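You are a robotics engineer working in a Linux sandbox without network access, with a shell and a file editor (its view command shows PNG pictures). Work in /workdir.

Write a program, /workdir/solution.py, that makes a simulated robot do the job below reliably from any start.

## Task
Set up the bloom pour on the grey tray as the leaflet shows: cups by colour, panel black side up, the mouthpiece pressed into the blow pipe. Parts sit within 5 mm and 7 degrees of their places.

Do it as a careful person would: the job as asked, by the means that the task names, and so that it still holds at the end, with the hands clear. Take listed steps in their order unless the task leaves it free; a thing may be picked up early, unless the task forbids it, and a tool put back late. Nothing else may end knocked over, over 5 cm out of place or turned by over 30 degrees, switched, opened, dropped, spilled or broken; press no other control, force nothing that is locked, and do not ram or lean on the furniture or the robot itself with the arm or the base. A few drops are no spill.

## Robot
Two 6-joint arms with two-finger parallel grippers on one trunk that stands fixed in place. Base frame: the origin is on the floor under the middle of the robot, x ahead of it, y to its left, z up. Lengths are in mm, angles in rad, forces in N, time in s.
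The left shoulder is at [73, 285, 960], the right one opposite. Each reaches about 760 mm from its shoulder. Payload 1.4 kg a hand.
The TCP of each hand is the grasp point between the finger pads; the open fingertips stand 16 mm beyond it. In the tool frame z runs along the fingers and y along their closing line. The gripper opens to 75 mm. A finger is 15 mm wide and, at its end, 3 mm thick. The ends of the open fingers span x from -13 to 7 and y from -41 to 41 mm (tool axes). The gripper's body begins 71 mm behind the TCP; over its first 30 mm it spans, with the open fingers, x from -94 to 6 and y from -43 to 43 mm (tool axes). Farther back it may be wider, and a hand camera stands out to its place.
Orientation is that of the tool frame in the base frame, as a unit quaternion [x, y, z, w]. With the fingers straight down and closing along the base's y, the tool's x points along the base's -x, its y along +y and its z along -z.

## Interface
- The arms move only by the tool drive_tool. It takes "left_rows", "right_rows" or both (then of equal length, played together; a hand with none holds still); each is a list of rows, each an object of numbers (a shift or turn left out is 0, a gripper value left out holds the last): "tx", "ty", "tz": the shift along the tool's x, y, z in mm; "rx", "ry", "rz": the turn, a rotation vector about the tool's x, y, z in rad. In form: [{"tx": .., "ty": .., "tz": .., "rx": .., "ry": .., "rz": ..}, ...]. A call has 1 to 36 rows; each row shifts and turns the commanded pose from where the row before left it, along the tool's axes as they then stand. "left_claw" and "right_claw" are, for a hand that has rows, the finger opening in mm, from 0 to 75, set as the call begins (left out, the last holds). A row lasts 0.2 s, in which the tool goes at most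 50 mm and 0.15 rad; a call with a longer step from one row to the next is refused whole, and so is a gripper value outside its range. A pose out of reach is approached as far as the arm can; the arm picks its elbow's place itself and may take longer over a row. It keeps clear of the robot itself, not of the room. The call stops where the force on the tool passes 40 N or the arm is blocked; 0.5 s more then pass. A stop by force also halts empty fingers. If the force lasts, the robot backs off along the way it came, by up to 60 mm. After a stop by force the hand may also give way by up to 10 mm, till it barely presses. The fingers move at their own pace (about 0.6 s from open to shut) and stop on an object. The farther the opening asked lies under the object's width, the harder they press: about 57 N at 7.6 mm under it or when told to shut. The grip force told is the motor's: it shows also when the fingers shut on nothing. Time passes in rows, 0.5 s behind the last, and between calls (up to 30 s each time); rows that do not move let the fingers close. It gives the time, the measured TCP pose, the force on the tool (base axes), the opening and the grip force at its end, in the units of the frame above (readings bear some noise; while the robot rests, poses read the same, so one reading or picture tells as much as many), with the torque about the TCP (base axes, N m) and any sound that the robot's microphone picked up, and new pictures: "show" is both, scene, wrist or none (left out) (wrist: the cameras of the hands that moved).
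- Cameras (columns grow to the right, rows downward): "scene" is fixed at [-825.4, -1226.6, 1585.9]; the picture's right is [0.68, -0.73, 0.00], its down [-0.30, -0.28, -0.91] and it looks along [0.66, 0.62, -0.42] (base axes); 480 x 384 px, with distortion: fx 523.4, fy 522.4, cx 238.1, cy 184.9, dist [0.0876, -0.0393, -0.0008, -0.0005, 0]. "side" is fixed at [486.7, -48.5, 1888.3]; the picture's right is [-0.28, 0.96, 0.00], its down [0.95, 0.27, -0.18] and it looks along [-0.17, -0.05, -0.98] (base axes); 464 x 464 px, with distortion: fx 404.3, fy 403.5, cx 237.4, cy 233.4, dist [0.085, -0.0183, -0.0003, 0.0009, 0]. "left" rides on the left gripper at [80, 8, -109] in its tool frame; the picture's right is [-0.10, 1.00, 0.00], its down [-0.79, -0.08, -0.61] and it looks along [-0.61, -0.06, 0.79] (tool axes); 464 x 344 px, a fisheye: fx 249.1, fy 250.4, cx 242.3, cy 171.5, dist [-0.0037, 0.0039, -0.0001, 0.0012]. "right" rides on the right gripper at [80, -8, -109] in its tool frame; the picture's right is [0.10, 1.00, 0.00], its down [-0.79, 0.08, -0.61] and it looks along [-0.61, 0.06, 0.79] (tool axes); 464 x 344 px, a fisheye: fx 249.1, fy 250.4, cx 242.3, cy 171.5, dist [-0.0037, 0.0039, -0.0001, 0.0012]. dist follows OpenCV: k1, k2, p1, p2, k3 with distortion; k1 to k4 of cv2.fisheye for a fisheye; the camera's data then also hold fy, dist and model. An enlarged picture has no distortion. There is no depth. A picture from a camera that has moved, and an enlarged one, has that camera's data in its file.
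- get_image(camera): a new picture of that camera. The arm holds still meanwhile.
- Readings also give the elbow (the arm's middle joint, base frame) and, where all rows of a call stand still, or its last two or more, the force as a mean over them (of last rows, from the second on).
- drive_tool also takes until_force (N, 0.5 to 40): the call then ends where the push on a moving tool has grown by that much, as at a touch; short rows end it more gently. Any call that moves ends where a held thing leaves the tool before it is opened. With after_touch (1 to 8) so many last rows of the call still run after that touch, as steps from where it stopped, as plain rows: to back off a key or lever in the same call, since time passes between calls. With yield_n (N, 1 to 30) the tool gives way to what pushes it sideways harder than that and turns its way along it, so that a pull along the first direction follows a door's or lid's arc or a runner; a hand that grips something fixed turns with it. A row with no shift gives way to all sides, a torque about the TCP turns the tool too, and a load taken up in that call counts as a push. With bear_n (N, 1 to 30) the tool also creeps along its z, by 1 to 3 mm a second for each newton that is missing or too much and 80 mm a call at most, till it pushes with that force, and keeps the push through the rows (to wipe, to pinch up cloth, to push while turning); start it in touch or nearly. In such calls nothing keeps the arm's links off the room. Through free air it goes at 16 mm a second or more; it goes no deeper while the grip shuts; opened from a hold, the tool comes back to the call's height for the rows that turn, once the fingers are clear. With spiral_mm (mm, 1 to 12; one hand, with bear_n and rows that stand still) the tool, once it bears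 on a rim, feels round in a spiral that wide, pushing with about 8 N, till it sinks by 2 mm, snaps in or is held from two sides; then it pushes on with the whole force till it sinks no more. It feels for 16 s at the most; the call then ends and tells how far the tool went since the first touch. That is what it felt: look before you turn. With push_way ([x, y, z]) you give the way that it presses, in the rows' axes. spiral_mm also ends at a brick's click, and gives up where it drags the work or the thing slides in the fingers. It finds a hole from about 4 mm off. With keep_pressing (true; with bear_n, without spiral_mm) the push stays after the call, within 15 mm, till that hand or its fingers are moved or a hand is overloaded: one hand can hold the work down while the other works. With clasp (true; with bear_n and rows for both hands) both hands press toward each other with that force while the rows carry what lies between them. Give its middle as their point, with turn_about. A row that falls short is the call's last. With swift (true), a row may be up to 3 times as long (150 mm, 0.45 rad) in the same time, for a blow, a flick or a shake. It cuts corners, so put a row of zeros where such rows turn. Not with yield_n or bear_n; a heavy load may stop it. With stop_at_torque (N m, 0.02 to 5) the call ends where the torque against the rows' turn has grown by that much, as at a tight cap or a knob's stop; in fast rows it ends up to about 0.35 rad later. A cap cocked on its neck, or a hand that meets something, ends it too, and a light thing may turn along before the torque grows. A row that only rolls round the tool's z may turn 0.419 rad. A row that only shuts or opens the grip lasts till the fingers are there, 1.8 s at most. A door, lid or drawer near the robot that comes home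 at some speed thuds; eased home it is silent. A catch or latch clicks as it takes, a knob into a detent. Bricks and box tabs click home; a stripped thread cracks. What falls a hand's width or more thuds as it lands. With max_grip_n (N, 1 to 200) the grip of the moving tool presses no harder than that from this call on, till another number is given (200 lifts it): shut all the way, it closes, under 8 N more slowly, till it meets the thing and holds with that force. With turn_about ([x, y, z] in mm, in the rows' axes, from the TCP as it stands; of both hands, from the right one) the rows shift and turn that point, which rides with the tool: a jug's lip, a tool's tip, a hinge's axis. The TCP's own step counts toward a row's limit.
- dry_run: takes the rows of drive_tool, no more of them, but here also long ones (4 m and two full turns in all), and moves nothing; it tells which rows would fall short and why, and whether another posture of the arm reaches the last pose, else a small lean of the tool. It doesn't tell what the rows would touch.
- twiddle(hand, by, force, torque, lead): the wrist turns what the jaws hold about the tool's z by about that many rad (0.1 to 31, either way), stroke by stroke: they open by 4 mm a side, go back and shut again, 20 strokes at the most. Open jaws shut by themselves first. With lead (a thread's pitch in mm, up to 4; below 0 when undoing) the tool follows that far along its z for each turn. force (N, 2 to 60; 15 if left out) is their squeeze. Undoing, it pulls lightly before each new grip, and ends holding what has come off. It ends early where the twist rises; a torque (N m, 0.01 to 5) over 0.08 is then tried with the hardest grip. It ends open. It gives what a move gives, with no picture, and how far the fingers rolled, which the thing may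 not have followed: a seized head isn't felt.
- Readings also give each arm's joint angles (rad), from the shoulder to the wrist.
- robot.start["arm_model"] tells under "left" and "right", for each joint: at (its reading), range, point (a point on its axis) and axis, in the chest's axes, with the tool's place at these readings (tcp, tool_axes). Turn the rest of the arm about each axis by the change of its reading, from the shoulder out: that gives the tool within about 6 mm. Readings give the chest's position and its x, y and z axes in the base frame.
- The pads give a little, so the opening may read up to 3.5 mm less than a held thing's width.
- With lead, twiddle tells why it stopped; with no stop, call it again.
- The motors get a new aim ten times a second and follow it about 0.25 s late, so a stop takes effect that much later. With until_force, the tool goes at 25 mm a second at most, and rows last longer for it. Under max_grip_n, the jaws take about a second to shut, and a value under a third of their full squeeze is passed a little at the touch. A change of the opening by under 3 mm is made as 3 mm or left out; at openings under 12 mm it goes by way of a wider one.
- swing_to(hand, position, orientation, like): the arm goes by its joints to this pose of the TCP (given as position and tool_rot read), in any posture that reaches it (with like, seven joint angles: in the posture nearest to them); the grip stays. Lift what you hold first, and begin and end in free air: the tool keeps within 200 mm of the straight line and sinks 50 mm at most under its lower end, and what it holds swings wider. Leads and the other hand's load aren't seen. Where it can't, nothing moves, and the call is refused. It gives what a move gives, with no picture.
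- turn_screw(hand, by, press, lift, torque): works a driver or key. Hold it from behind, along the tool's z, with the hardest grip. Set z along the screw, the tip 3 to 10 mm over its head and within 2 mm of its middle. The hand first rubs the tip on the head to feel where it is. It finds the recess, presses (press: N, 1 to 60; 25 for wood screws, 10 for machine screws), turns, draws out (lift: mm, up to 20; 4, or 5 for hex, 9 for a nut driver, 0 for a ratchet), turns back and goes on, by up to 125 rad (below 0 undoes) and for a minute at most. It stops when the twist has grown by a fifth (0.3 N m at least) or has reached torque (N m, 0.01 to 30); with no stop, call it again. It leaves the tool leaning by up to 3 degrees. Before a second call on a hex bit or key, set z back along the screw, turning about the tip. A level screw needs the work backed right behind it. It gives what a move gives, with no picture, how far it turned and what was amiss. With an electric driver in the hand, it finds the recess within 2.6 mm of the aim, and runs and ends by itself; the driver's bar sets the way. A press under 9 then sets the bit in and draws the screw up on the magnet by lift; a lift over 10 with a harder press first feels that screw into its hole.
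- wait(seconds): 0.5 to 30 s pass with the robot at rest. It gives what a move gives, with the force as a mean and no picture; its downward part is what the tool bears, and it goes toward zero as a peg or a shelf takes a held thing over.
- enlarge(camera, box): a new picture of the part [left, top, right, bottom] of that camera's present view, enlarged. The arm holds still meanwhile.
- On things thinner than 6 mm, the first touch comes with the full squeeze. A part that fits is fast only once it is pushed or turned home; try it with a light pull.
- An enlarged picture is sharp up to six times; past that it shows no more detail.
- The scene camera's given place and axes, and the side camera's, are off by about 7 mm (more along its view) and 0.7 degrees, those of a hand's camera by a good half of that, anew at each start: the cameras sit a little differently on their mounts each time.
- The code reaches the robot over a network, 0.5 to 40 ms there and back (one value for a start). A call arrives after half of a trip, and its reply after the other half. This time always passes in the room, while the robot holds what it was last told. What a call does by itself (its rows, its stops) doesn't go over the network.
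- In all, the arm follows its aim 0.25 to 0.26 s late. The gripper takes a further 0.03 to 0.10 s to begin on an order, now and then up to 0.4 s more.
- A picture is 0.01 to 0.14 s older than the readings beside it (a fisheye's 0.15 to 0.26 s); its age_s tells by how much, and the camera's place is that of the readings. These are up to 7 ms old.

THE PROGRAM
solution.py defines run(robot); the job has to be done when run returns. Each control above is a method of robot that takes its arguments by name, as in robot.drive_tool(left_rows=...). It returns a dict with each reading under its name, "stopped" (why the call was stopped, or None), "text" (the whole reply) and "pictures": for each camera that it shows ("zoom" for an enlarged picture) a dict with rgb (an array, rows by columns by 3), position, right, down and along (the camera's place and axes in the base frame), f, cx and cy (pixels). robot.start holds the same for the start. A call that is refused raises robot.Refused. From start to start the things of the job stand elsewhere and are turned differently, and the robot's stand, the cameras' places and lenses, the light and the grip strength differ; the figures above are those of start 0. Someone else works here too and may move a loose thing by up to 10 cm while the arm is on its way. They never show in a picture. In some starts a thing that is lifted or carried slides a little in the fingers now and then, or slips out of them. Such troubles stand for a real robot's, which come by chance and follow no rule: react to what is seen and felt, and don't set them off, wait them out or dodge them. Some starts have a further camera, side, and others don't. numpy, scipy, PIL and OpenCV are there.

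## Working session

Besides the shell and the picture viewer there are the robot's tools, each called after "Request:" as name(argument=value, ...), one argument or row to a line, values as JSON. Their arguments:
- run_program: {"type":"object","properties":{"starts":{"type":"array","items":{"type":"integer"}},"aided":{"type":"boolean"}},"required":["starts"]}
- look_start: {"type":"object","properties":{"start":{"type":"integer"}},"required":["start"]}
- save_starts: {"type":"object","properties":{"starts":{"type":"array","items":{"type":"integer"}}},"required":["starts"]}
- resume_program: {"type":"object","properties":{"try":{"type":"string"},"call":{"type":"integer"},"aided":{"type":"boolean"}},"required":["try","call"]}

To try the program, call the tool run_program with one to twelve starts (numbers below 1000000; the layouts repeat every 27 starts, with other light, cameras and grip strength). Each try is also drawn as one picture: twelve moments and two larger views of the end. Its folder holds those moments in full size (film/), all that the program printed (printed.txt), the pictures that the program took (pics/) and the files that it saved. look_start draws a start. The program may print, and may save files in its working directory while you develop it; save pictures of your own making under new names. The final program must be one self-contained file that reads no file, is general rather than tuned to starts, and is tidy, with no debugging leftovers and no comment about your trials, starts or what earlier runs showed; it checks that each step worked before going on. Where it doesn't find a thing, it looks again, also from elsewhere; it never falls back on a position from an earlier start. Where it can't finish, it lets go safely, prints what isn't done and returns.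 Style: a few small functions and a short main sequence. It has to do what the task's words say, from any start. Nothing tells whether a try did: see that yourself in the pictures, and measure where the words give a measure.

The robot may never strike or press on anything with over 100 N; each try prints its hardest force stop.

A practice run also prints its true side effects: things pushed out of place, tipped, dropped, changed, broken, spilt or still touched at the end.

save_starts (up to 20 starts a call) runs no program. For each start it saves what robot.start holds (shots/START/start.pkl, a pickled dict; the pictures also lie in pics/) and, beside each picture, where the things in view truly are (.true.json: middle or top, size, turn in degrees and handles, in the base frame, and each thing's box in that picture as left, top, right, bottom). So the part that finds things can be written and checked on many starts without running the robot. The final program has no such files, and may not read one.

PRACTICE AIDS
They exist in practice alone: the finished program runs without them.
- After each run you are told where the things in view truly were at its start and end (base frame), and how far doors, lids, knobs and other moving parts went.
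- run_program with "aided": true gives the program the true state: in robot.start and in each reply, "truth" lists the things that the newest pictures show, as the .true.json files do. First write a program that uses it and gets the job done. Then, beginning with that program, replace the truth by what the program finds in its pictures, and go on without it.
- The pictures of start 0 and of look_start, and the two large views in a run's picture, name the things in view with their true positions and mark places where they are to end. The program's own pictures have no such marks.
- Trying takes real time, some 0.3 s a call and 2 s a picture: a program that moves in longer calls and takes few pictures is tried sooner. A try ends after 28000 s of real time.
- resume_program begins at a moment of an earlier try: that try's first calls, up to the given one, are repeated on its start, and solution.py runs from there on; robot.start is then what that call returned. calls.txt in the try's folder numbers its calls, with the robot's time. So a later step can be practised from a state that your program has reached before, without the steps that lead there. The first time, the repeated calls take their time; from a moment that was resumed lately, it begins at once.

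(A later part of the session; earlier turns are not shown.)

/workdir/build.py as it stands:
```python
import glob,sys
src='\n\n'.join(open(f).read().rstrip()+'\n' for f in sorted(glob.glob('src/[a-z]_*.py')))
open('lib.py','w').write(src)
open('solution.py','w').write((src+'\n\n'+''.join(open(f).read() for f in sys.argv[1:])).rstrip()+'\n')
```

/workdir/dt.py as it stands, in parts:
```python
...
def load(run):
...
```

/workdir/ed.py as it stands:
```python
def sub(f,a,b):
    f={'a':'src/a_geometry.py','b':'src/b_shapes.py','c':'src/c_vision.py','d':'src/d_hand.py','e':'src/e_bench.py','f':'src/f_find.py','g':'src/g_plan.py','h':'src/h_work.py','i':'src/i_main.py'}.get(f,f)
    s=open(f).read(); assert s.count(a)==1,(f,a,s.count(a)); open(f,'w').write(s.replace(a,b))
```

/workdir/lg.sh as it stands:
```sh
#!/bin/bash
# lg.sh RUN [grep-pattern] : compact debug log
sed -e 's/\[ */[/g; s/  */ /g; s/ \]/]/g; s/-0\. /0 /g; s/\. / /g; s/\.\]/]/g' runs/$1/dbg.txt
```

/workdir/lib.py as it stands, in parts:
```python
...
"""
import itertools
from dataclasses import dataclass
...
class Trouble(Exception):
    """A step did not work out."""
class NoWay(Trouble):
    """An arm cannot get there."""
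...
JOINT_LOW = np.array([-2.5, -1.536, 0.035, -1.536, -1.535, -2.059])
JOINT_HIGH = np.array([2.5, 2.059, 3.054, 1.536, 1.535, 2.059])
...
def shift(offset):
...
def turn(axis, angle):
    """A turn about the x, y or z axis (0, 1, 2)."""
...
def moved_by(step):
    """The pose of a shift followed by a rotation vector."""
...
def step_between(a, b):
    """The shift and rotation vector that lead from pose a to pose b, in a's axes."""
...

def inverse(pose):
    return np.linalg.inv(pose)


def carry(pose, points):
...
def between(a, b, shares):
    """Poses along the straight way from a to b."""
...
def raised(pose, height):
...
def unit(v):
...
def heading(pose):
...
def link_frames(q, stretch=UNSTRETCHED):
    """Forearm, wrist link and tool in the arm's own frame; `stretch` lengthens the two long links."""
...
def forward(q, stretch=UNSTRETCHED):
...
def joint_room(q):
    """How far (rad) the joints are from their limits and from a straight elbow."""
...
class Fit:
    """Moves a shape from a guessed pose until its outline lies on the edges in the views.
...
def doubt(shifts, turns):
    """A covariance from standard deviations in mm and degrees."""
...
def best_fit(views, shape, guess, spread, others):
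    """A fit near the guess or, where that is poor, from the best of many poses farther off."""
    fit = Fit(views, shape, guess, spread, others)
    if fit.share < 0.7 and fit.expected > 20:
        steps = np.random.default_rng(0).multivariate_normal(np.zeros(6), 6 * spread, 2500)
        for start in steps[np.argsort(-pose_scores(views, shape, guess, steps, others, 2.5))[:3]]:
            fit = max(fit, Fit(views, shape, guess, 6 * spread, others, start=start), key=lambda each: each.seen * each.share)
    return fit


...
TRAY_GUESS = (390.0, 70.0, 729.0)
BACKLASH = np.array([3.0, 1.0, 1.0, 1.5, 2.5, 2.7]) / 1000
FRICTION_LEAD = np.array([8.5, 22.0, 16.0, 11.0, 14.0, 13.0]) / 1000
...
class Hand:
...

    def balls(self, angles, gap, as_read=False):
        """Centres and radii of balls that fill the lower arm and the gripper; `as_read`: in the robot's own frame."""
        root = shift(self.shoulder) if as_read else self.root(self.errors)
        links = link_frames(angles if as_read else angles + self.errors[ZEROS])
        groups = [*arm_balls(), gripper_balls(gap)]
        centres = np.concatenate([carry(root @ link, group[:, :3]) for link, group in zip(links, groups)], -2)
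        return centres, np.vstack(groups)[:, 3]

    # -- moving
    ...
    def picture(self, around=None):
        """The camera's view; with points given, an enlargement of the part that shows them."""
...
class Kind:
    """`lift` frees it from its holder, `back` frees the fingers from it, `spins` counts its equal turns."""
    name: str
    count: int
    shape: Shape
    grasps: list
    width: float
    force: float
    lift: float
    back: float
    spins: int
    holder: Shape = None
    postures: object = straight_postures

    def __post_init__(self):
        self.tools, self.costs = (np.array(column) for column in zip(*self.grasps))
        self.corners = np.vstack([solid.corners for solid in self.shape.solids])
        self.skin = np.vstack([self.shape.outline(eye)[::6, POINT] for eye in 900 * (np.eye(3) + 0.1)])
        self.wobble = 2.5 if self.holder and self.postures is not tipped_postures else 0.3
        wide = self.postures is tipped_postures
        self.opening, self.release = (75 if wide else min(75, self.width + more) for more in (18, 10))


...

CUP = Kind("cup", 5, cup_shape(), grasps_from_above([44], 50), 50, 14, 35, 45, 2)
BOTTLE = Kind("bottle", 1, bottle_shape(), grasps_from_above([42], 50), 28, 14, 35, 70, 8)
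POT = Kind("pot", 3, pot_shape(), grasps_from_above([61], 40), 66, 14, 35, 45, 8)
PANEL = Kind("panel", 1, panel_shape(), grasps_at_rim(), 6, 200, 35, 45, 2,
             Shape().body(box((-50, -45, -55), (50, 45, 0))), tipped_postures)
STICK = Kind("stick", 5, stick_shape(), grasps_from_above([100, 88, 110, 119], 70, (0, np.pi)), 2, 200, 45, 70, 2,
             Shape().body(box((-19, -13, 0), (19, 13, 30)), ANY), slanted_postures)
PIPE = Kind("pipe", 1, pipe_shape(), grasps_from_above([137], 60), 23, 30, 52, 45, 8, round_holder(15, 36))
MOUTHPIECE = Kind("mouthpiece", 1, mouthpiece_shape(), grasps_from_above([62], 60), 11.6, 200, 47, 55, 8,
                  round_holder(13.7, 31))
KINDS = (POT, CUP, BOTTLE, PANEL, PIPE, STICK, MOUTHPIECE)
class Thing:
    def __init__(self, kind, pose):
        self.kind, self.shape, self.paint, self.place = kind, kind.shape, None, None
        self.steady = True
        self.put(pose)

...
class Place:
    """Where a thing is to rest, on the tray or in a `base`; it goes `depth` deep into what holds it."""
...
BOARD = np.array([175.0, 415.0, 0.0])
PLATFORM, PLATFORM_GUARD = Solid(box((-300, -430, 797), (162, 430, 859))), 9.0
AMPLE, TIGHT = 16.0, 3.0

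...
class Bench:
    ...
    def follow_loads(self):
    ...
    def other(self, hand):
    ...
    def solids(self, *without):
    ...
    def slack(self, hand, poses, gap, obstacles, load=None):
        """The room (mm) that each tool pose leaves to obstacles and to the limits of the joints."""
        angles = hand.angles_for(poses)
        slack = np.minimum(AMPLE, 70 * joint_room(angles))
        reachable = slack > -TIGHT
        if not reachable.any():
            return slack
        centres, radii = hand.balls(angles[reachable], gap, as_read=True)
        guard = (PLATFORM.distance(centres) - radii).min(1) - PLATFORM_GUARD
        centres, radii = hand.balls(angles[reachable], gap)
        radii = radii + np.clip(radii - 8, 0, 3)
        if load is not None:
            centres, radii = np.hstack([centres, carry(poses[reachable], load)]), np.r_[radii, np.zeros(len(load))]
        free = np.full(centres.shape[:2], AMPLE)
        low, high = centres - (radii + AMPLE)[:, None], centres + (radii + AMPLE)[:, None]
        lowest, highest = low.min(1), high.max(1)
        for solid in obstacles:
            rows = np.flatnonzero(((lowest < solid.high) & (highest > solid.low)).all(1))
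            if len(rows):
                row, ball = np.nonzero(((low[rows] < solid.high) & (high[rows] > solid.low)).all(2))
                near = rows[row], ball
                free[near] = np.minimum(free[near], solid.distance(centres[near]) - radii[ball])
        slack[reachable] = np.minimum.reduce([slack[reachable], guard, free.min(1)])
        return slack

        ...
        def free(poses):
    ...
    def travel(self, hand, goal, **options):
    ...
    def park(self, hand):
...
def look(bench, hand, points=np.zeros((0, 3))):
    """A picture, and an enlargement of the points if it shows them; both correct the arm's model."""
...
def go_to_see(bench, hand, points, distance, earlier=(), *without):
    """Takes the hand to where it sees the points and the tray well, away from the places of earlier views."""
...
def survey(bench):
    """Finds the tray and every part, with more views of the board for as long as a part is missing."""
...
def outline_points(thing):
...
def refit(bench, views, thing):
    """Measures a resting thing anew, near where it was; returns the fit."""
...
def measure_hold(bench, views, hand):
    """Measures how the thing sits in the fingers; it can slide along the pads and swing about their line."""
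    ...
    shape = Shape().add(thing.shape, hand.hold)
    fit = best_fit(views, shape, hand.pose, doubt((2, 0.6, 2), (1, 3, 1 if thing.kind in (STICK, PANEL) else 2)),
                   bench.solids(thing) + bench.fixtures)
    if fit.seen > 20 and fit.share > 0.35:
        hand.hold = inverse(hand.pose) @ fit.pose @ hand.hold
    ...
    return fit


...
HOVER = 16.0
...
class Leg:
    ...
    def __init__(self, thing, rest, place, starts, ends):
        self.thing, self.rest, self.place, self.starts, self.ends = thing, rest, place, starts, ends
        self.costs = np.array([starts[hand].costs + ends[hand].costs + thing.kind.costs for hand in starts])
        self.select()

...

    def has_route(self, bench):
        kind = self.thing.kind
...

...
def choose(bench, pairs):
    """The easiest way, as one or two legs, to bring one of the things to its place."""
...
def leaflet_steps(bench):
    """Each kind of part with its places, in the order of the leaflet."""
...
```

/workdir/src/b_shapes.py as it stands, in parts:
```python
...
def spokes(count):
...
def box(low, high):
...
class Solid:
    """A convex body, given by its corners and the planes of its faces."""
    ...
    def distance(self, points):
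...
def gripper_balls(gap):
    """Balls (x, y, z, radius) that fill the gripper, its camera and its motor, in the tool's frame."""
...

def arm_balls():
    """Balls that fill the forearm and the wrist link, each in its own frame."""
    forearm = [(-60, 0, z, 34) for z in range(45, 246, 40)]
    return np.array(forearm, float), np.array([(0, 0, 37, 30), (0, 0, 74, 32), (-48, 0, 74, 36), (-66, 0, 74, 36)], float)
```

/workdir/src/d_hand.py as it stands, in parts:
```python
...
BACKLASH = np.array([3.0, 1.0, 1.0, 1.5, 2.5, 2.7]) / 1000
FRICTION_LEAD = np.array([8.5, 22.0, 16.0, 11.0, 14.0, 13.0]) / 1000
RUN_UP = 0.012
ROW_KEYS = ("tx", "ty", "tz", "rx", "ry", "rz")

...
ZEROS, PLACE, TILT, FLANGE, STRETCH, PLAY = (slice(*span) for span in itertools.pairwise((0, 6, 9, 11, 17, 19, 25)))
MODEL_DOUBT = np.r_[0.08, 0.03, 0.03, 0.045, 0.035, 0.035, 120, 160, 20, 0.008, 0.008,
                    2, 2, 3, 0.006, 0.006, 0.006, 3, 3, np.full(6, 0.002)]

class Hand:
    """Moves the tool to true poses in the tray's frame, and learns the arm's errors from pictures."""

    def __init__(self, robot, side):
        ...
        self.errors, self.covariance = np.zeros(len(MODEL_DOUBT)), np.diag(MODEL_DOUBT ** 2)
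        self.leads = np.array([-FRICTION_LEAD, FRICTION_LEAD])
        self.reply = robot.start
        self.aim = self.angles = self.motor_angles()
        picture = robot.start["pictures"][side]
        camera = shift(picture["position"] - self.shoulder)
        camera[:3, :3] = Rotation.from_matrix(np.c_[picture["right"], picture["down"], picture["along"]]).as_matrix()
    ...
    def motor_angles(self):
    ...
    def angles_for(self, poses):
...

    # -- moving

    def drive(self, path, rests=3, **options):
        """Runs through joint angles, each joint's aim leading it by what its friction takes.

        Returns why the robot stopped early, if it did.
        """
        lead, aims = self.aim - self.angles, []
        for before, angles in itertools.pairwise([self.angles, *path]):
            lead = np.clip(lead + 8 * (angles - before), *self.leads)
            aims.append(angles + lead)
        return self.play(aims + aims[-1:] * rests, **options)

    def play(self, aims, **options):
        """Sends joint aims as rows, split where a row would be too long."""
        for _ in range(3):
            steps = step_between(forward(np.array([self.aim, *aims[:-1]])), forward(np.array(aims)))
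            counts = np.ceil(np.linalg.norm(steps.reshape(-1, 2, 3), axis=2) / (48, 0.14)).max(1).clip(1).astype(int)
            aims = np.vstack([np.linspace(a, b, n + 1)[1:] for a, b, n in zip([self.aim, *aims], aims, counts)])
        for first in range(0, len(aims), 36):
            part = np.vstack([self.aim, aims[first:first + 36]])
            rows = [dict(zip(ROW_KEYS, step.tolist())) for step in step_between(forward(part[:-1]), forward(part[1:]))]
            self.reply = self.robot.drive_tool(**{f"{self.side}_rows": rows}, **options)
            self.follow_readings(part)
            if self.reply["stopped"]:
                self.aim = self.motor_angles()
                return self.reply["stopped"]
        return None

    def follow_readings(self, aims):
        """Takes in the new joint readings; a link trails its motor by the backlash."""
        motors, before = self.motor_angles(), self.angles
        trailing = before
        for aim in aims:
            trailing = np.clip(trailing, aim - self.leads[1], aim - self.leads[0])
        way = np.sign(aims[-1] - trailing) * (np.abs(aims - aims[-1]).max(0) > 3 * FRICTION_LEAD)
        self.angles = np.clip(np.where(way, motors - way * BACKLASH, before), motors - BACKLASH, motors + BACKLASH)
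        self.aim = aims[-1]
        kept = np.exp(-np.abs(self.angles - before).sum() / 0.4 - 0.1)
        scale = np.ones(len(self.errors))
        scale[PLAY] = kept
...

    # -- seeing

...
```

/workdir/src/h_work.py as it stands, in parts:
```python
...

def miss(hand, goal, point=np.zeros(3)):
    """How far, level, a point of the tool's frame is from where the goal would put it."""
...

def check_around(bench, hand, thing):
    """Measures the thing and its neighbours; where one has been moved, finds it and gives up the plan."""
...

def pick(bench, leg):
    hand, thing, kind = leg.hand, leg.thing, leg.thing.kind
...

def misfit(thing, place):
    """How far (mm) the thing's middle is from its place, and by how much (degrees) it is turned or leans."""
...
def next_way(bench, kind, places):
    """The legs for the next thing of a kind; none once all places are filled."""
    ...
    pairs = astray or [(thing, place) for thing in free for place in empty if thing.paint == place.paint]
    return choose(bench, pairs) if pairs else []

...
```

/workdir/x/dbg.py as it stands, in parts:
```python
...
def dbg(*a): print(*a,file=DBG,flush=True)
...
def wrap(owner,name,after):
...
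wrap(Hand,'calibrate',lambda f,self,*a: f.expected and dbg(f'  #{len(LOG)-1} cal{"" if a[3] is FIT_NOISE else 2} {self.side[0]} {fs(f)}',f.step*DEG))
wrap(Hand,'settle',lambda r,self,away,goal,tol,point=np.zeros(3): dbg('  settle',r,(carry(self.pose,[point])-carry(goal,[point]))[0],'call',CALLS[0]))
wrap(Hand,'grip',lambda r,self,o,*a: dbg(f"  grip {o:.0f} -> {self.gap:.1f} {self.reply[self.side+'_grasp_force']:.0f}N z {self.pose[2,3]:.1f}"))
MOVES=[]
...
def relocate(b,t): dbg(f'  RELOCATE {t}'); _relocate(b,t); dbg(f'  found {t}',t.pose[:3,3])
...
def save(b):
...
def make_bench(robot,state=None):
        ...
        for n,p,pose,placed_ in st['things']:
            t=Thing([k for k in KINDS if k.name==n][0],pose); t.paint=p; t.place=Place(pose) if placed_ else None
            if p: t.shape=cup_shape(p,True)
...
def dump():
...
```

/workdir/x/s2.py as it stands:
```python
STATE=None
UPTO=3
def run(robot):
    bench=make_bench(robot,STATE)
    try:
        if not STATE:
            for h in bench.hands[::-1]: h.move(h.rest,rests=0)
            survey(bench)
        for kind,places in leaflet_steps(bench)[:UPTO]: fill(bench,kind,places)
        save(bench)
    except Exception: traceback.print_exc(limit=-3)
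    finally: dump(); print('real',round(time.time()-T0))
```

```bash
cd /workdir && python - <<'EOF'
from ed import sub
import re
s=open('src/d_hand.py').read()
a=s.index('    # -- moving'); b=s.index('    # -- seeing')
s=s[:a]+'''    # -- moving

    def play(self, aims, **options):
        """Sends joint aims as rows, split where a row would be too long; returns why the robot stopped early, if it did."""
        for _ in range(3):
            steps = step_between(forward(np.array([self.aim, *aims[:-1]])), forward(np.array(aims)))
            counts = np.ceil(np.linalg.norm(steps.reshape(-1, 2, 3), axis=2) / (48, 0.14)).max(1).clip(1).astype(int)
            aims = np.vstack([np.linspace(a, b, n + 1)[1:] for a, b, n in zip([self.aim, *aims], aims, counts)])
        for first in range(0, len(aims), 36):
            part = np.vstack([self.aim, aims[first:first + 36]])
            rows = [dict(zip(ROW_KEYS, step.tolist())) for step in step_between(forward(part[:-1]), forward(part[1:]))]
            self.reply = self.robot.drive_tool(**{f"{self.side}_rows": rows}, **options)
            self.follow_readings(part)
            if stopped := self.reply["stopped"] or ("out of reach" in self.reply["text"] and "out of reach"):
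                self.aim_here()
                return stopped
        return None

    def aim_here(self):
        """Makes the present pose the commanded one, after the robot has changed the command by itself."""
        self.aim = self.motor_angles()
        with contextlib.suppress(self.robot.Refused):
            position, orientation, like = (self.reply[f"{self.side}_{name}"] for name in ("position", "tool_rot", "joint angles"))
            self.reply = self.robot.swing_to(hand=self.side, position=position, orientation=orientation, like=like)

    def follow_readings(self, aims):
        """Takes in the new joint readings; a link trails its motor by the backlash."""
        motors, before = self.motor_angles(), self.angles
        trailing = before
        for aim in aims:
            trailing = np.clip(trailing, aim - self.leads[1], aim - self.leads[0])
        way = np.sign(aims[-1] - trailing) * (np.abs(aims - aims[-1]).max(0) > 3 * self.leads[1])
        self.angles = np.clip(np.where(way, motors - way * BACKLASH, before), motors - BACKLASH, motors + BACKLASH)
        self.aim = aims[-1]
        kept = np.exp(-np.abs(self.angles - before).sum() / 0.3)
        scale = np.ones(len(self.errors))
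        scale[PLAY] = kept
        self.errors, self.covariance = self.errors * scale, self.covariance * np.outer(scale, scale)
        self.covariance += np.diag((1 - scale ** 2) * MODEL_DOUBT ** 2)

    def move(self, *waypoints, pace=30.0, rests=3):
        """Goes along straight lines, `pace` mm a row, each joint's aim leading it by what its friction takes."""
        poses = []
        for a, b in itertools.pairwise([self.pose, *waypoints]):
            count = int(distance(a, b) / pace) + 1
            poses.extend(between(a, b, np.arange(1, count + 1) / count))
        path = self.angles_for(np.array(poses))
        if joint_room(path).min() < min(-0.02, joint_room(self.angles) - 0.02):
            raise NoWay(f"the {self.side} arm cannot reach")
        lead, aims = self.aim - self.angles, []
        for before, angles in itertools.pairwise([self.angles, *path]):
            self.leads = usual_leads(angles)
            lead = np.clip(lead + 8 * (angles - before), *self.leads)
            aims.append(np.clip(angles + lead, JOINT_LOW, JOINT_HIGH))
        stopped = self.play(aims + aims[-1:] * rests)
        self.leads *= 0.75
        self.learn_leads(path[-1], np.abs(self.aim - self.angles) > self.leads[1])
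        return stopped

    def learn_leads(self, wanted, pushed):
        """What a pushed joint falls short or overshoots corrects its lead, up to twice the usual one."""
        side = (self.aim > self.angles).astype(int), np.arange(6)
        self.leads[side] = np.where(pushed, self.aim - wanted + 0.6 * (wanted - self.angles), self.leads[side])
        most = 2 * usual_leads(self.angles)
        self.leads = np.clip(self.leads, most * [[1], [0]], most * [[0], [1]])

    def nudge(self, angles):
        """One short step of the joints that are off."""
        off = angles - self.angles
        pushed = np.abs(off) > 0.0012
        aim = np.where(pushed, angles + np.where(off > 0, self.leads[1], self.leads[0]), self.aim)
        before, stopped = self.angles, self.play([np.clip(aim, JOINT_LOW, JOINT_HIGH)] * 2)
        stuck = pushed & (np.abs(self.angles - before) < 0.0005)
        self.leads += 0.002 * stuck * [-1 * (off < 0), off > 0]
        self.learn_leads(angles, pushed & (np.abs(off) > 0.004) | pushed & ~stuck)
        return stopped

    def trimmed(self, miss, point):
        """Joint angles that shift a point of the tool's frame a little, mostly by the wrist, whose steps are finest."""
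        nudged = carry(forward(self.angles + self.errors[ZEROS] + 1e-5 * np.eye(7, 6)), [point])[:, 0]
        slopes = (nudged[:6] - nudged[6]).T / 1e-5
        gain = slopes.T * TRIM_SHARES[:, None] ** 2
        return self.angles + gain @ np.linalg.solve(slopes @ gain + np.diag([0.05, 0.05, 2]), miss)

    def close_in(self, goal, tolerance, point):
        angles = self.angles_for(goal)
        for _ in range(7):
            if self.nudge(angles):
                return False
            miss = (carry(goal, [point]) - carry(self.pose, [point]))[0]
            if np.linalg.norm(miss[:2]) < tolerance and abs(miss[2]) < tolerance + 1:
                return True
            fine = np.linalg.norm(miss[:2]) < 3 and abs(miss[2]) < tolerance + 1
            angles = self.trimmed(miss, point) if fine else self.angles_for(goal)
        return np.linalg.norm(miss) < tolerance + 2

    def creep(self, goal, tolerance=3.0, point=np.zeros(3), on_the_way=3.0):
        """Goes straight in short steps, each held to the line by the readings; tells whether it got there.

        The tolerances (mm) are for a point of the tool's frame. What blocks the way feels only a few newtons.
        """
        start, length = self.pose, distance(self.pose, goal)
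        for gone in STRIDES[STRIDES < length - 1.5]:
            if not self.close_in(between(start, goal, gone / length), on_the_way, point):
                return False
        return self.close_in(goal, tolerance, point)

    def grip(self, opening, force=200):
        """Sets the fingers, with the arm's joints slack."""
        self.leads = 0.75 * usual_leads(self.angles)
        return self.play([self.motor_angles()] * 2, max_grip_n=force, **{f"{self.side}_claw": float(opening)})

'''+s[b:]
s=s.replace('''FRICTION_LEAD = np.array([8.5, 22.0, 16.0, 11.0, 14.0, 13.0]) / 1000
RUN_UP = 0.012
''','''TRIM_SHARES = np.array([1.5, 1.0, 1.0, 10.0, 10.0, 3.0]) / 1000
STRIDES = np.cumsum([3, 4, 6] + [8] * 30)
''')
s=s.replace('''        self.leads = np.array([-FRICTION_LEAD, FRICTION_LEAD])
        self.reply = robot.start
        self.aim = self.angles = self.motor_angles()
''','''        self.reply = robot.start
        self.aim = self.angles = self.motor_angles()
        self.leads = usual_leads(self.angles)
''')
s=s.replace('''class Hand:
''','''def usual_leads(angles):
    """How far (rad) an aim has to lie below or above each joint to move it against friction, which grows with its load."""
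    reach, level = np.hypot(*forward(angles)[:2, 3]) / 100, abs(np.sin(angles[1:4].sum()))
    return np.array([[-7, -5.0 * reach, -19, -11 - 8 * level, -13, -10], [7, 4.0 * reach, 13, 10 + 8 * level, 12, 10]]) / 1000


class Hand:
''')
open('src/d_hand.py','w').write(s)
sub('a','import itertools','import contextlib\nimport itertools')
sub('a','''def inverse(pose):''','''def distance(a, b):
    """The length (mm) of the way between two poses, or of the arc that their turn gives the hand."""
    step = step_between(a, b)
    return max(np.linalg.norm(step[:3]), 280 * np.linalg.norm(step[3:]))


def inverse(pose):''')
sub('c','''            fit = max(fit, Fit(views, shape, guess, 6 * spread, others, start=start), key=lambda each: each.seen * each.share)
    return fit''','''            fits.append(Fit(views, shape, guess, 6 * spread, others, start=start))
    return max(fits, key=lambda each: each.seen * each.share * (1.3 if each is fits[0] else 1))''')
sub('c','''    """A fit near the guess or, where that is poor, from the best of many poses farther off."""
    fit = Fit(views, shape, guess, spread, others)
    if fit.share < 0.7 and fit.expected > 20:''','''    """A fit near the guess or, where that is poor, a clearly better one from the best of many poses farther off."""
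    fits = [Fit(views, shape, guess, spread, others)]
    if fits[0].share < 0.7 and fits[0].expected > 20:''')
EOF
grep -n "distance" src/f_find.py | head; python - <<'EOF'
import sys; sys.path.insert(0,'/workdir')
import os; os.chdir('/workdir'); os.system('python build.py')
from off import *
rows=pickle.load(open('fr.pkl','rb'))
for s in(-1,1):
    R=[r for r in rows if r[2]==1 and r[3]==s]; e=np.array([r[4] for r in R]); reach=np.array([np.hypot(*forward(r[8])[:2,3])/100 for r in R])
    print(s,np.polyfit(reach,e,1),np.median(e/reach),np.std(e-np.median(e/reach)*reach))
EOF
```

```text
53:def go_to_see(bench, hand, points, distance, earlier=(), *without):
57:    poses = np.vstack([shift(middle) @ turns @ shift(-share * distance * SIGHT - hand.mount[:3, 3]) for share in (0.85, 1, 1.2)])
67:        costs.append(2 * sameness + effort + 2 * slant + np.linalg.norm(eye - middle) / distance - 2 * min(0.4, tray) - 3 * shown)
-1 [-5.2 -3.3] -5.952379859026088 4.466399148270735
1 [4.  0.2] 4.066762436486659 5.398451836808557
```

```bash
cd /workdir && python - <<'EOF'
from ed import sub
sub('a','def distance(a, b):','def way_length(a, b):')
sub('d','count = int(distance(a, b) / pace) + 1','count = int(way_length(a, b) / pace) + 1')
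sub('d','self.pose, distance(self.pose, goal)','self.pose, way_length(self.pose, goal)')
sub('d','-5.0 * reach','-5.7 * reach')
sub('d','''    def balls(self, angles, gap, as_read=False):
        """Centres and radii of balls that fill the lower arm and the gripper; `as_read`: in the robot's own frame."""
        root = shift(self.shoulder) if as_read else self.root(self.errors)
        links = link_frames(angles if as_read else angles + self.errors[ZEROS])
        groups = [*arm_balls(), gripper_balls(gap)]
        centres = np.concatenate([carry(root @ link, group[:, :3]) for link, group in zip(links, groups)], -2)
        return centres, np.vstack(groups)[:, 3]
''','''    def balls(self, angles, gap):
        """Centres and radii of balls that fill the lower arm and the gripper."""
        return arm_balls(self.root(self.errors), angles + self.errors[ZEROS], gap)

    def guard_room(self, angles, gap):
        """The room (mm) before the robot's own guard would keep the arm off its platform or its shoulder."""
        centres, radii = arm_balls(shift(self.shoulder), angles, gap)
        margins = np.where((radii > 11) & (radii < 14), 17, 9)
        tool = forward(angles)[:, :3, 3]
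        shoulder = np.maximum(np.hypot(tool[:, 0], tool[:, 1]) - 195, -100 - tool[:, 2])
        return np.minimum((PLATFORM.distance(centres) - radii - margins).min(1), shoulder)
''')
sub('d','''BACKLASH =''','''PLATFORM = Solid(box((-300, -430, 797), (162, 430, 859)))
BACKLASH =''')
sub('e','''PLATFORM, PLATFORM_GUARD = Solid(box((-300, -430, 797), (162, 430, 859))), 9.0
''','')
sub('e','''        centres, radii = hand.balls(angles[reachable], gap, as_read=True)
        guard = (PLATFORM.distance(centres) - radii).min(1) - PLATFORM_GUARD
''','')
sub('e','[slack[reachable], guard, free.min(1)]','[slack[reachable], hand.guard_room(angles[reachable], gap), free.min(1)]')
sub('b','''def arm_balls():
    """Balls that fill the forearm and the wrist link, each in its own frame."""
    forearm = [(-60, 0, z, 34) for z in range(45, 246, 40)]
    return np.array(forearm, float), np.array([(0, 0, 37, 30), (0, 0, 74, 32), (-48, 0, 74, 36), (-66, 0, 74, 36)], float)''',
'''def arm_balls(root, angles, gap):
    """Centres and radii of balls that fill the forearm, the wrist link and the gripper."""
    forearm = np.array([(-60, 0, z, 34) for z in range(45, 246, 40)])
    wrist = np.array([(0, 0, 37, 30), (0, 0, 74, 32), (-48, 0, 74, 36), (-66, 0, 74, 36)])
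    groups = [forearm, wrist, gripper_balls(gap)]
    centres = [carry(root @ link, group[:, :3]) for link, group in zip(link_frames(angles), groups)]
    return np.concatenate(centres, -2), np.vstack(groups)[:, 3]''')
EOF
python build.py; cat pl.py; cat lay.py | head -40
```

```text
from lay import *
import sys
def desc(p):
    T=p.rest@p.take; pitch=np.degrees(np.arccos(-T[2,2])); y=T[:3,1] if p.thing.kind is not PANEL else np.cross(Z,T[:3,2])
    E=p.place.pose@p.leave; g=p.choice[1]
    return f"{p.hand.side[0]}{p.thing.paint[:2] if p.thing.paint else ''}[{p.starts[p.hand].costs[g]:.0f}+{p.ends[p.hand].costs[g]:.0f} y{np.degrees(np.arctan2(-y[0],y[1])):.0f} p{pitch:.0f}"+(f"/{np.degrees(np.arccos(-E[2,2])):.0f}" if p.thing.kind is PANEL else f" h{p.grasp[2,3]:.0f}{'s' if lean(p.leave@inverse(p.grasp))>.01 else ''}" if p.thing.kind is STICK else '')+"]"
def sim(b,p):
    h,t=p.hand,p.thing; k=t.kind; s=''
    try: b.route(h,h.pose,t.pose@p.come@shift(-k.back*Z),k.opening)
    except Trouble: s+='!ROUTE1'
    t.put(upright(p.place.pose@p.leave@inverse(p.grasp)) if k is not PANEL else p.place.pose); t.place=p.place
    try: b.route(h,p.place.pose@p.go@shift(-k.back*Z),h.pose,k.release)
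    except Trouble: s+='!ROUTE3'
    return s
def job(n,off=None,only=None):
    b=fake(n,off); t0=time.time(); print(n,off or OFFS[n]); b.stick_holders=[t.pose for t in b.all(STICK)]
    def steps():
        yield CUP,[Place(shift(RINGS[p]),15,paint=p) for p in PAINTS]
        yield BOTTLE,[Place(shift(BOTTLE_RING),17)]
        yield POT,[Place(shift(d),10) for d in DISCS]
        yield PANEL,[Place(shift(PANEL_PLACE))]
        yield STICK,[Place(shift(RINGS[p])@shift(2*Z)@turn(2,np.pi/2),48) for p in PAINTS]
        yield PIPE,[Place(shift(SOCKET),40)]
        yield MOUTHPIECE,[Place(shift(SOCKET)@shift(128*Z),18)]
    for kind,places in steps():
        s=[]; todo=list(places)
        if only and kind.name not in only:
            for p in places:
                t=[t for t in b.all(kind) if t.place is None and t.paint==p.paint][0]; t.put(p.pose); t.place=p
            continue
        while todo:
            free=[t for t in b.all(kind) if t.place is None]
            try:
                if kind is STICK:
                    ways=[]
                    for p in todo:
                        try: ways.append(choose(b,[(t,p) for t in free]))
                        except Trouble: pass
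                    if not ways: raise Trouble
                    way=max(ways,key=total)
                else: way=choose(b,[(t,p) for t in free for p in todo if t.paint==p.paint])
            except Trouble: s.append(f'NONE{[places.index(p) for p in todo]}'); break
            todo.remove(way[-1].place)
            s.append((f'{way[0].thing.pose[1,3]:.0f}>{places.index(way[-1].place)}:' if len(places)>1 and kind is not CUP else '')+'>'.join(desc(p)+sim(b,p) for i,p in enumerate(way)))
        print('  ',kind.name,' '.join(s))
    print('  t',round(time.time()-t0))
if __name__=='__main__':
    for a in sys.argv[2:]:
        a=[int(x) for x in a.split(',')]; job(a[0],tuple(a[1:]) or None,None if sys.argv[1]=='all' else sys.argv[1])
from off import *
import json
OFFS={0:(0,0),5:(0,0),10:(0,0),11:(0,0),12:(0,0),18:(0,0),1:(100,150),4:(100,150),14:(100,150),2:(0,50),13:(0,50),19:(0,50),3:(50,0),15:(50,0),6:(100,100),8:(100,100),16:(100,100),7:(50,50),9:(50,50),17:(50,50)}
def truth(n):
    T={}
    for f in glob.glob(f'shots/{n}/pics/*.true.json'):
        for t in json.load(open(f))['things']: T[(t['name'],tuple(t['centre']))]=t
    o=np.array([342.3+OFFS[n%27][0],OFFS[n%27][1]-3.1,0]); out=[]
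    for (k,c),t in sorted(T.items()):
        p=np.array(c)-o; p[2]=0; kind=[K for K in (CUP,BOTTLE,POT,PANEL,STICK,PIPE) if K.name in k][0]
        yaw=np.radians(t['yaw'])+(np.pi/2 if kind in (CUP,PANEL) else 0)
        if kind is PANEL: p[2]=55
        th=Thing(kind,shift(p)@turn(2,yaw))
        if kind is CUP: th.paint=k.split()[1]
        out.append(th)
    for K,ps in ((STICK,[(140.7,-191.9-41*k,0) for k in range(5)]),(PIPE,[(34.7,-391.9,0)]),(MOUTHPIECE,[(110,-399.3,0)])):
        out=[t for t in out if t.kind is not K]+[Thing(K,shift(p)) for p in ps]
    return out
def fake(n,off=None):
    r=FakeRobot(n); hands=[Hand(r,s) for s in ('left','right')]; off=OFFS[n%27] if off is None else off
    for h in hands:
        h.errors[PLACE]=np.array(TRAY_GUESS)-(342.3+off[0],off[1]-3.1,729); h.reply=dict(h.reply); park(h)
    b=Bench(hands); b.things=truth(n); b.unexplored=[]
    for t in b.things:
        if t.kind.holder: b.holders+=t.kind.holder.at(t.pose)
    return b
def park(h): h.angles=h.angles_for(h.root(h.errors)@shift((220,0,60))@pointing(0,np.radians(25)))
```

```bash
cd /workdir && python - <<'EOF'
from ed import sub
s=open('src/h_work.py').read()
a=s.index('def pick(bench, leg):'); b=s.index('def misfit(')
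s=s[:a]+'''def withdraw(hand, pose, kind):
    """Takes the open fingers by way of a pose straight back from a thing."""
    hand.creep(pose)
    hand.creep(pose @ shift(-0.5 * kind.back * Z))
    hand.move(pose @ shift(-kind.back * Z), pace=12)


def pick(bench, leg):
    hand, thing, kind = leg.hand, leg.thing, leg.thing.kind
    bench.park(bench.other(hand))
    hand.grip(kind.opening)
    bench.travel(hand, thing.pose @ leg.come @ shift(-kind.back * Z))
    check_around(bench, hand, thing)
    hand.creep(thing.pose @ leg.come @ shift((5 - kind.back) * Z))
    around = hand.creep(thing.pose @ leg.come, 2) and refit(bench, [hand.picture(outline_points(thing))], thing).good
    if around and hand.creep(thing.pose @ leg.take, 1.5):
        hand.grip(0, kind.force)
    if abs(hand.gap + 2 - kind.width) > 6:
        hand.grip(kind.opening)
        withdraw(hand, thing.pose @ leg.come, kind)
        raise Trouble(f"the fingers did not get hold of the {thing}")
    hold = inverse(hand.pose) @ thing.pose @ leg.take @ inverse(leg.grasp)
    hand.held, hand.hold, thing.steady = thing, shift(-(hold @ leg.grasp)[1, 3] * Y) @ hold, False
    lifted = raised(hand.pose, kind.lift)
    if not hand.creep(raised(lifted, -12)) or hand.move(lifted, rests=0):
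        raise Trouble(f"the {thing} was not lifted")


def watcher_for(bench, hand):
    """The hand whose camera shows the held thing: the panel lies edge-on to that of its own hand."""
    if hand.held.kind is not PANEL:
        return hand
    bench.follow_loads()
    go_to_see(bench, bench.other(hand), outline_points(hand.held), 300, (), hand.held)
    return bench.other(hand)


def look_over_place(bench, hand, watcher, place):
    """Measures the held thing and what is to take it."""
    thing = hand.held
    bench.follow_loads()
    mouth = carry(place.pose, 14 * spokes(8) + place.depth * Z)
    views = look(bench, watcher, np.vstack([outline_points(thing), mouth]))
    if place.base:
        refit(bench, views, place.base)
    if not measure_hold(bench, views, hand).share > 0.35:
        raise Trouble(f"the {thing} is not seen in the fingers")


def press_home(hand, place):
    """Feels for the mouth and pushes the held thing along its place's axis till it sinks no more."""
    way = -(inverse(hand.pose) @ place.pose)[:3, 2]
    hand.play([hand.aim] * 8, bear_n=28, spiral_mm=3, push_way=way.tolist())
    dbg('  PRESS', hand.reply['text'][:200], hand.reply['text'][-600:], (inverse(place.pose) @ hand.pose @ hand.hold)[:3, 3])
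    hand.aim_here()
    return (inverse(place.pose) @ hand.pose @ hand.hold)[2, 3] < place.depth / 2


def put(bench, leg):
    hand, thing, kind, place = leg.hand, leg.thing, leg.thing.kind, leg.place
    posture = leg.leave @ inverse(leg.grasp)

    def goal(height):
        return raised(place.pose @ posture @ inverse(hand.hold), height)

    def lower(height, tolerance=3.0, on_the_way=3.0):
        return hand.creep(goal(height), tolerance, hand.hold[:3, 3], on_the_way)

    bench.travel(hand, goal(place.depth + HOVER))
    watcher = watcher_for(bench, hand)
    for _ in range(4):
        look_over_place(bench, hand, watcher, place)
        lower(place.depth + 5, 1.5)
        look_over_place(bench, hand, watcher, place)
        lower(place.depth + 2, place.tolerance)
        if kind is MOUTHPIECE and place.base and press_home(hand, place):
            break
        if lower(max(0, place.depth - 6), 2 * place.tolerance, 1.5 * place.tolerance) and lower(-1):
            break
        lower(place.depth + HOVER)
    else:
        raise Trouble(f"the {thing} does not go into its place")
    away = hand.pose @ inverse(leg.leave) @ leg.go
    thing.put(place.pose @ turn(2, heading(posture)))
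    hand.grip(kind.release)
    hand.held, thing.place = None, place
    withdraw(hand, away, kind)
    if not refit(bench, look(bench, watcher, outline_points(thing)), thing).good:
        relocate(bench, thing)


'''+s[b:]
a=s.index('def miss('); b=s.index('def check_around')
s=s[:a]+s[b:]
a=s.index('    return choose(bench, pairs) if pairs else []')
s=s[:a]+'''    if kind is STICK and pairs and not astray:
        return max((choose(bench, [pair for pair in pairs if pair[1] is place]) for place in empty), key=total)
    return choose(bench, pairs) if pairs else []


def bring(bench, leg):
    """Carries out a leg; where that fails, the grasp is given up and the thing put back or found again."""
    hand, thing = leg.hand, leg.thing
    try:
        pick(bench, leg)
        put(bench, leg)
    except Trouble as trouble:
        print(trouble)
        thing.shunned[leg.choice] += 6
        if hand.held and has_lost(bench, hand):
            hand.held = None
            relocate(bench, thing)
        elif hand.held:
            put(bench, leg.undone())
    for each in (bench.other(hand), hand):
        bench.park(each)


def has_lost(bench, hand):
    return hand.gap < hand.held.kind.width - 8 or not measure_hold(bench, look(bench, hand), hand).share > 0.35


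def fill(bench, kind, places):
    """Brings the things of one kind to their places."""
    for _ in range(3 * len(places) + 4):
        legs = next_way(bench, kind, places)
        if not legs:
            return
        bring(bench, legs[0])
    raise Trouble(f"not every {kind.name} sits in its place")
'''
open('src/h_work.py','w').write(s)
sub('e','''        self.steady = True
        self.put(pose)''','''        self.steady, self.shunned = True, np.zeros((2, len(kind.tools)))
        self.put(pose)''')
sub('g','''thing.kind.costs for hand in starts])''','''thing.kind.costs for hand in starts]) + thing.shunned''')
sub('g','''    def has_route(self, bench):''','''    def undone(self):
        """The leg that puts the thing back where it was taken."""
        leg = copy.copy(self)
        leg.place, leg.leave, leg.go = Place(self.rest, self.thing.kind.lift - HOVER, 1.0), self.take, self.come
        return leg

    def has_route(self, bench):''')
sub('a','import itertools','import copy\nimport itertools')
sub('e','''        wide = self.postures is tipped_postures
        self.opening, self.release = (75 if wide else min(75, self.width + more) for more in (18, 10))
''','')
sub('e','''    width: float
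''','''    width: float
    opening: float
    release: float
''')
sub('e','50), 50, 14, 35','50), 50, 68, 62, 14, 35')
sub('e','50), 28, 14, 35, 70','50), 28, 56, 46, 25, 35, 60')
sub('e','40), 66, 14','40), 66, 75, 75, 20')
sub('e','rim(), 6, 200','rim(), 6, 75, 75, 200')
sub('e','np.pi)), 2, 200, 45, 70','np.pi)), 2, 22, 16, 200, 45, 70')
sub('e','60), 23, 30','60), 23, 44, 38, 30')
sub('e','60), 11.6, 200','60), 11.6, 32, 26, 200')
sub('f','''    fit = best_fit(views, shape, hand.pose, doubt((2, 0.6, 2), (1, 3, 1 if thing.kind in (STICK, PANEL) else 2)),
                   bench.solids(thing) + bench.fixtures)
''','''    spread = doubt(3, 1.2) if thing.kind is PANEL else doubt((1.5, 0.6, 1.5), (0.8, 2.5, 1))
    fit = best_fit(views, shape, hand.pose, spread, bench.solids(thing) + bench.fixtures)
''')
s=open('x/dbg.py').read()
a=s.index("wrap(Hand,'settle'"); b=s.index("wrap(Hand,'grip'")
s=s[:a]+'''_creep=Hand.creep
def creep(self,goal,tol=3.0,point=np.zeros(3),*a):
    c=CALLS[0]; start=self.pose; TR.clear(); r=_creep(self,goal,tol,point,*a)
    p0,p1=carry(start,[point])[0],carry(goal,[point])[0]; u=unit(p1-p0); d=np.array([carry(T,[point])[0]-p0 for T in TR]); w=np.linalg.norm(d-np.outer(d@u,u),axis=1).max() if len(TR) else 0
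    dbg(f'  creep {np.linalg.norm(p1-p0):.0f}mm n{CALLS[0]-c}','' if r else 'FAIL',carry(self.pose,[point])[0]-p1,f'w{w:.1f} f{np.linalg.norm(self.reply[self.side+"_force"]):.0f}'); return r
Hand.creep=creep; TR=[]
wrap(Hand,'nudge',lambda r,self,a: TR.append(self.pose))
wrap(Hand,'aim_here',lambda r,self: dbg('  AIM_HERE',CALLS[0]))
'''+s[b:]
s=s.replace("t=Thing([k for k in KINDS if k.name==n][0],pose); t.paint=p;","t=Thing([k for k in KINDS if k.name==n][0],pose); t.paint=p;")
open('x/dbg.py','w').write(s)
EOF
sed -i 's/^UPTO=.*/UPTO=7/' x/s2.py; python build.py x/dbg.py x/s2.py && timeout 500 python pl.py all 0 4 2>&1 | cut -c1-250
```

```text
0 (0, 0)
   cup rpu[4+4 y45 p10] rbl[7+4 y60 p30] rye[12+4 y30 p0] rpi[12+4 y30 p0]>rpi[3+5 y36 p0] rwh[12+4 y-31 p0]>lwh[4+5 y2 p0]
   bottle r[4+5 y36 p50]
   pot 239>0:l[3+3 y-11 p0] 365>1:l[4+3 y-15 p0] -297>2:r[5+3 y85 p0]
   panel r[14+14 y98 p69/69]
   stick -315>4:r[3+4 y-0 p50 h119] -356>3:r[6+4 y-0 p30 h100] -274>2:r[4+4 y-0 p20 h119] -233>0:r[4+4 y-0 p10 h119] -192>1:r[3+4 y-0 p10 h100]
   pipe r[4+3 y30 p0]
   mouthpiece r[4+3 y-90 p40]
  t 28
4 (100, 150)
   cup lpu[4+5 y-45 p20] lbl[4+4 y-15 p30] lpi[3+5 y-60 p20] lye[3+5 y-75 p30] lwh[4+7 y-114 p40]
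   bottle l[4+5 y-29 p40]
   pot 240>1:l[4+3 y95 p0] -297>2:r[3+4 y10 p30] 365>0:l[4+3 y75 p30]
   panel r[8+9 y76 p78/78]
   stick -192>3:l[6+7 y-0 p50 h100s] -233>4:r[4+4 y-0 p40 h119]>l[12+9 y-3 p40 h88s] -315>2:r[4+9 y-0 p70 h119s] -274>0:r[3+7 y-0 p50 h100s] -356>1:r[9+8 y-0 p60 h119s]
   pipe r[5+3 y-0 p30]
   mouthpiece r[4+3 y-60 p50]
  t 15
```

```bash
cd /workdir && python - <<'EOF'
from ed import sub
sub('h','''    hold = inverse(hand.pose) @ thing.pose @ leg.take @ inverse(leg.grasp)
    hand.held, hand.hold, thing.steady = thing, shift(-(hold @ leg.grasp)[1, 3] * Y) @ hold, False
''','''    along_pads = step_between(hand.pose, thing.pose @ leg.take) * (1, 0, 1, 0, 1, 0)
    hand.held, hand.hold, thing.steady = thing, moved_by(along_pads) @ inverse(leg.grasp), False
''')
EOF
cat > x/s2.py <<'EOF'
STATE=None
STEPS=[1,2,5,6,3]
def run(robot):
    bench=make_bench(robot,STATE)
    try:
        if not STATE:
            for h in bench.hands[::-1]: h.move(h.rest,rests=0)
            survey(bench)
        for k in STEPS: fill(bench,*leaflet_steps(bench)[k])
        save(bench)
    except Exception: traceback.print_exc(limit=-3)
    finally: dump(); print('real',round(time.time()-T0))
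EOF
python build.py x/dbg.py x/s2.py
```

```text
(no output)
```

Request:
run_program(
  starts=[7,4],
)

```text
start 7: the program ran to its end; ended at 324 s after 243 calls; force stops 0; side effects: none; picture: runs/021_start7/film.png
truly, at the start (base frame, mm): stand pot middle [492.0, 287.0, 759.0], turned -130.0 degrees; stand pot middle [492.0, 412.0, 759.0], turned 180.0 degrees; primed oval panel middle [317.0, 352.0, 787.0], turned -90.0 degrees; mixing stick middle [533.0, -145.0, 794.0], turned 0.0 degrees; lidded black paint cup middle [342.0, -258.0, 754.0], turned -90.0 degrees; lidded white paint cup middle [241.0, -326.0, 754.0], turned 93.0 degrees; stand pot middle [437.0, -250.0, 759.0], turned -80.0 degrees; lidded pink paint cup middle [267.0, -258.0, 754.0], turned -90.0 degrees; mixing stick middle [533.0, -268.0, 794.0], turned 0.0 degrees; mixing stick middle [533.0, -186.0, 794.0], turned 0.0 degrees; lidded yellow paint cup middle [267.0, -178.0, 754.0], turned -90.0 degrees; mixing stick middle [533.0, -309.0, 794.0], turned 0.0 degrees; lidded purple paint cup middle [342.0, -178.0, 754.0], turned -90.0 degrees; activator bottle middle [330.0, -358.0, 771.0], turned 100.0 degrees; short blow pipe middle [427.0, -345.0, 802.0], turned 180.0 degrees; mixing stick middle [533.0, -227.0, 794.0], turned 0.0 degrees
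truly, at the end (base frame, mm): stand pot middle [492.0, 287.0, 759.0], turned -130.0 degrees; stand pot middle [492.0, 412.0, 759.0], turned 180.0 degrees; primed oval panel middle [317.0, 352.0, 787.0], turned -90.0 degrees; mixing stick middle [533.0, -145.0, 794.0], turned 0.0 degrees; lidded black paint cup middle [342.0, -258.0, 754.0], turned -90.0 degrees; lidded white paint cup middle [241.0, -326.0, 754.0], turned 93.0 degrees; stand pot middle [437.0, -250.0, 759.0], turned -80.0 degrees; lidded pink paint cup middle [267.0, -258.0, 754.0], turned -90.0 degrees; mixing stick middle [533.0, -268.0, 794.0], turned 0.0 degrees; mixing stick middle [533.0, -186.0, 794.0], turned 0.0 degrees; lidded yellow paint cup middle [267.0, -178.0, 754.0], turned -90.0 degrees; mixing stick middle [533.0, -309.0, 794.0], turned 0.0 degrees; lidded purple paint cup middle [342.0, -178.0, 754.0], turned -90.0 degrees; activator bottle middle [330.0, -358.0, 771.0], turned 100.0 degrees; short blow pipe middle [427.0, -345.0, 802.0], turned 180.0 degrees; mixing stick middle [533.0, -227.0, 794.0], turned 0.0 degrees
the fingers did not get hold of the bottle
the fingers did not get hold of the bottle
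the fingers did not get hold of the bottle
the fingers did not get hold of the bottle
the fingers did not get hold of the bottle
the fingers did not get hold of the bottle
the fingers did not get hold of the bottle
Traceback (most recent call last):
  File "solution.py", line 1752, in run
    for k in STEPS: fill(bench,*leaflet_steps(bench)[k])
                    ~~~~^^^^^^^^^^^^^^^^^^^^^^^^^^^^^^^^
  File "solution.py", line 1642, in fill
    raise Trouble(f"not every {kind.name} sits in its place")
<run_path>.Trouble: not every bottle sits in its place
real 262

start 4: the program ran to its end; ended at 325 s after 244 calls; force stops 0; side effects: none; picture: runs/021_start4/film.png
truly, at the start (base frame, mm): stand pot middle [542.0, 387.0, 759.0], turned -130.0 degrees; stand pot middle [542.0, 512.0, 759.0], turned 180.0 degrees; primed oval panel middle [367.0, 452.0, 787.0], turned -90.0 degrees; mixing stick middle [583.0, -45.0, 794.0], turned 0.0 degrees; lidded black paint cup middle [392.0, -158.0, 754.0], turned -90.0 degrees; lidded white paint cup middle [295.0, -242.0, 754.0], turned 81.0 degrees; stand pot middle [487.0, -150.0, 759.0], turned -80.0 degrees; lidded pink paint cup middle [317.0, -158.0, 754.0], turned -90.0 degrees; mixing stick middle [583.0, -168.0, 794.0], turned 0.0 degrees; mixing stick middle [583.0, -86.0, 794.0], turned 0.0 degrees; lidded yellow paint cup middle [317.0, -78.0, 754.0], turned -90.0 degrees; mixing stick middle [583.0, -209.0, 794.0], turned 0.0 degrees; lidded purple paint cup middle [392.0, -78.0, 754.0], turned -90.0 degrees; activator bottle middle [521.0, -65.0, 771.0], turned 91.0 degrees; short blow pipe middle [477.0, -245.0, 802.0], turned 180.0 degrees; mixing stick middle [583.0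, -127.0, 794.0], turned 0.0 degrees
truly, at the end (base frame, mm): stand pot middle [542.0, 387.0, 759.0], turned -130.0 degrees; stand pot middle [542.0, 512.0, 759.0], turned 180.0 degrees; primed oval panel middle [367.0, 452.0, 787.0], turned -90.0 degrees; mixing stick middle [583.0, -45.0, 794.0], turned 0.0 degrees; lidded black paint cup middle [392.0, -158.0, 754.0], turned -90.0 degrees; lidded white paint cup middle [295.0, -242.0, 754.0], turned 81.0 degrees; stand pot middle [487.0, -150.0, 759.0], turned -80.0 degrees; lidded pink paint cup middle [317.0, -158.0, 754.0], turned -90.0 degrees; mixing stick middle [583.0, -168.0, 794.0], turned 0.0 degrees; mixing stick middle [583.0, -86.0, 794.0], turned 0.0 degrees; lidded yellow paint cup middle [317.0, -78.0, 754.0], turned -90.0 degrees; mixing stick middle [583.0, -209.0, 794.0], turned 0.0 degrees; lidded purple paint cup middle [392.0, -78.0, 754.0], turned -90.0 degrees; activator bottle middle [521.0, -65.0, 771.0], turned 91.0 degrees; short blow pipe middle [477.0, -245.0, 802.0], turned 180.0 degrees; mixing stick middle [583.0, -127.0, 794.0], turned 0.0 degrees
the fingers did not get hold of the bottle
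the fingers did not get hold of the bottle
the fingers did not get hold of the bottle
the fingers did not get hold of the bottle
the fingers did not get hold of the bottle
the fingers did not get hold of the bottle
the fingers did not get hold of the bottle
Traceback (most recent call last):
  File "solution.py", line 1752, in run
    for k in STEPS: fill(bench,*leaflet_steps(bench)[k])
                    ~~~~^^^^^^^^^^^^^^^^^^^^^^^^^^^^^^^^
  File "solution.py", line 1642, in fill
    raise Trouble(f"not every {kind.name} sits in its place")
<run_path>.Trouble: not every bottle sits in its place
real 247
```

```bash
cd /workdir && ./lg.sh 021_start7 | sed -n '/^==/,$p' | head -24 | cut -c1-150; ./lg.sh 021_start4 | grep creep | head -12
```

```text
== call 36 t100 right bottle [-62.3 -404.4] -> [35 128 5] cost 15 yaw 52 pitch 40 h 42
 grip 56 -> 56.1 0N z 295.7
 #19 cal r 249/0.55 [1.1 1.2 2.9 0.1 -0.2 0]
 #19 cal2 r 603/0.69 [0.2 -1.1 -0.1 -0.1 0.2 0.1]
 #19 refit bottle 145/0.62 [1.7 0.8 0 0.1 0 0.8] -> [-60.7 -403.4 0.2] yaw 8 lean 0.1
 creep 9mm n3 [-0.1 -0.1 -0.5] w0.9 f5
 creep 55mm n9 [0.3 -0.3 -1.1] w1.7 f4
 #20 refit bottle 70/0.71 [1 0.4 0 -0.1 0 -0.4] -> [-59.8 -402.8 0.2] yaw 8 lean 0.0
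 creep 2mm n1 [1.1 -0.8 -1] w1.5 f5
 grip 0 -> 40.1 0N z 40.9
 grip 56 -> 56.1 0N z 40.9
 creep 1mm n1 [-1.3 0.3 -1.6] w1.8 f4
 creep 31mm n6 [-0.4 -0.7 0.2] w1.9 f4
== call 65 t130 right bottle [-59.8 -402.8] -> [35 128 5] cost 14 yaw 53 pitch 50 h 42
 grip 56 -> 56.1 0N z 295.7
 #22 cal r 142/0.51 [0 1.3 1.9 0.1 0 0]
 #22 cal2 r 545/0.77 [0.5 0 0 0 0.3 -0.1]
 #22 refit bottle 146/0.64 [-1.3 -0.7 0.1 0.1 0.1 0.7] -> [-61 -403.7 0.3] yaw 8 lean 0.2
 creep 5mm n2 [-1.4 -0.4 -0.6] w1.8 f5
 creep 55mm n9 [-0.2 0.5 -0.4] w2.0 f4
 #23 refit bottle 79/0.81 [-0.2 -0.3 -0.2 -0.1 0 0.1] -> [-61.1 -404 0.2] yaw 8 lean 0.1
 creep 1mm n1 [0.8 -1 0.3] w0.7 f5
 grip 0 -> 40.1 0N z 42.4
 grip 56 -> 56.1 0N z 42.4
 creep 6mm n2 [-0.9 0 -0.5] w2.0 f7
 creep 55mm n9 [-0.1 -0.5 -0] w3.4 f8
 creep 2mm n2 [0.7 -0.5 0.5] w0.7 f7
 creep 1mm n1 [0.7 -0.5 0.4] w0.1 f7
 creep 30mm n6 [-0.1 -0.1 0.6] w3.8 f8
 creep 5mm n2 [-0.7 -1.6 0.9] w2.0 f8
 creep 56mm n9 [1.7 0.3 1.2] w3.1 f9
 creep 1mm n3 [-0.3 0 0.4] w2.7 f8
 creep 1mm n1 [-0.3 0 0.4] w0.3 f6
 creep 30mm n5 [1.5 -0.8 1.3] w2.1 f9
 creep 2mm n1 [-0.7 1 0.3] w0.6 f7
 creep 56mm n9 [1.1 -0.6 1.8] w2.9 f9
```

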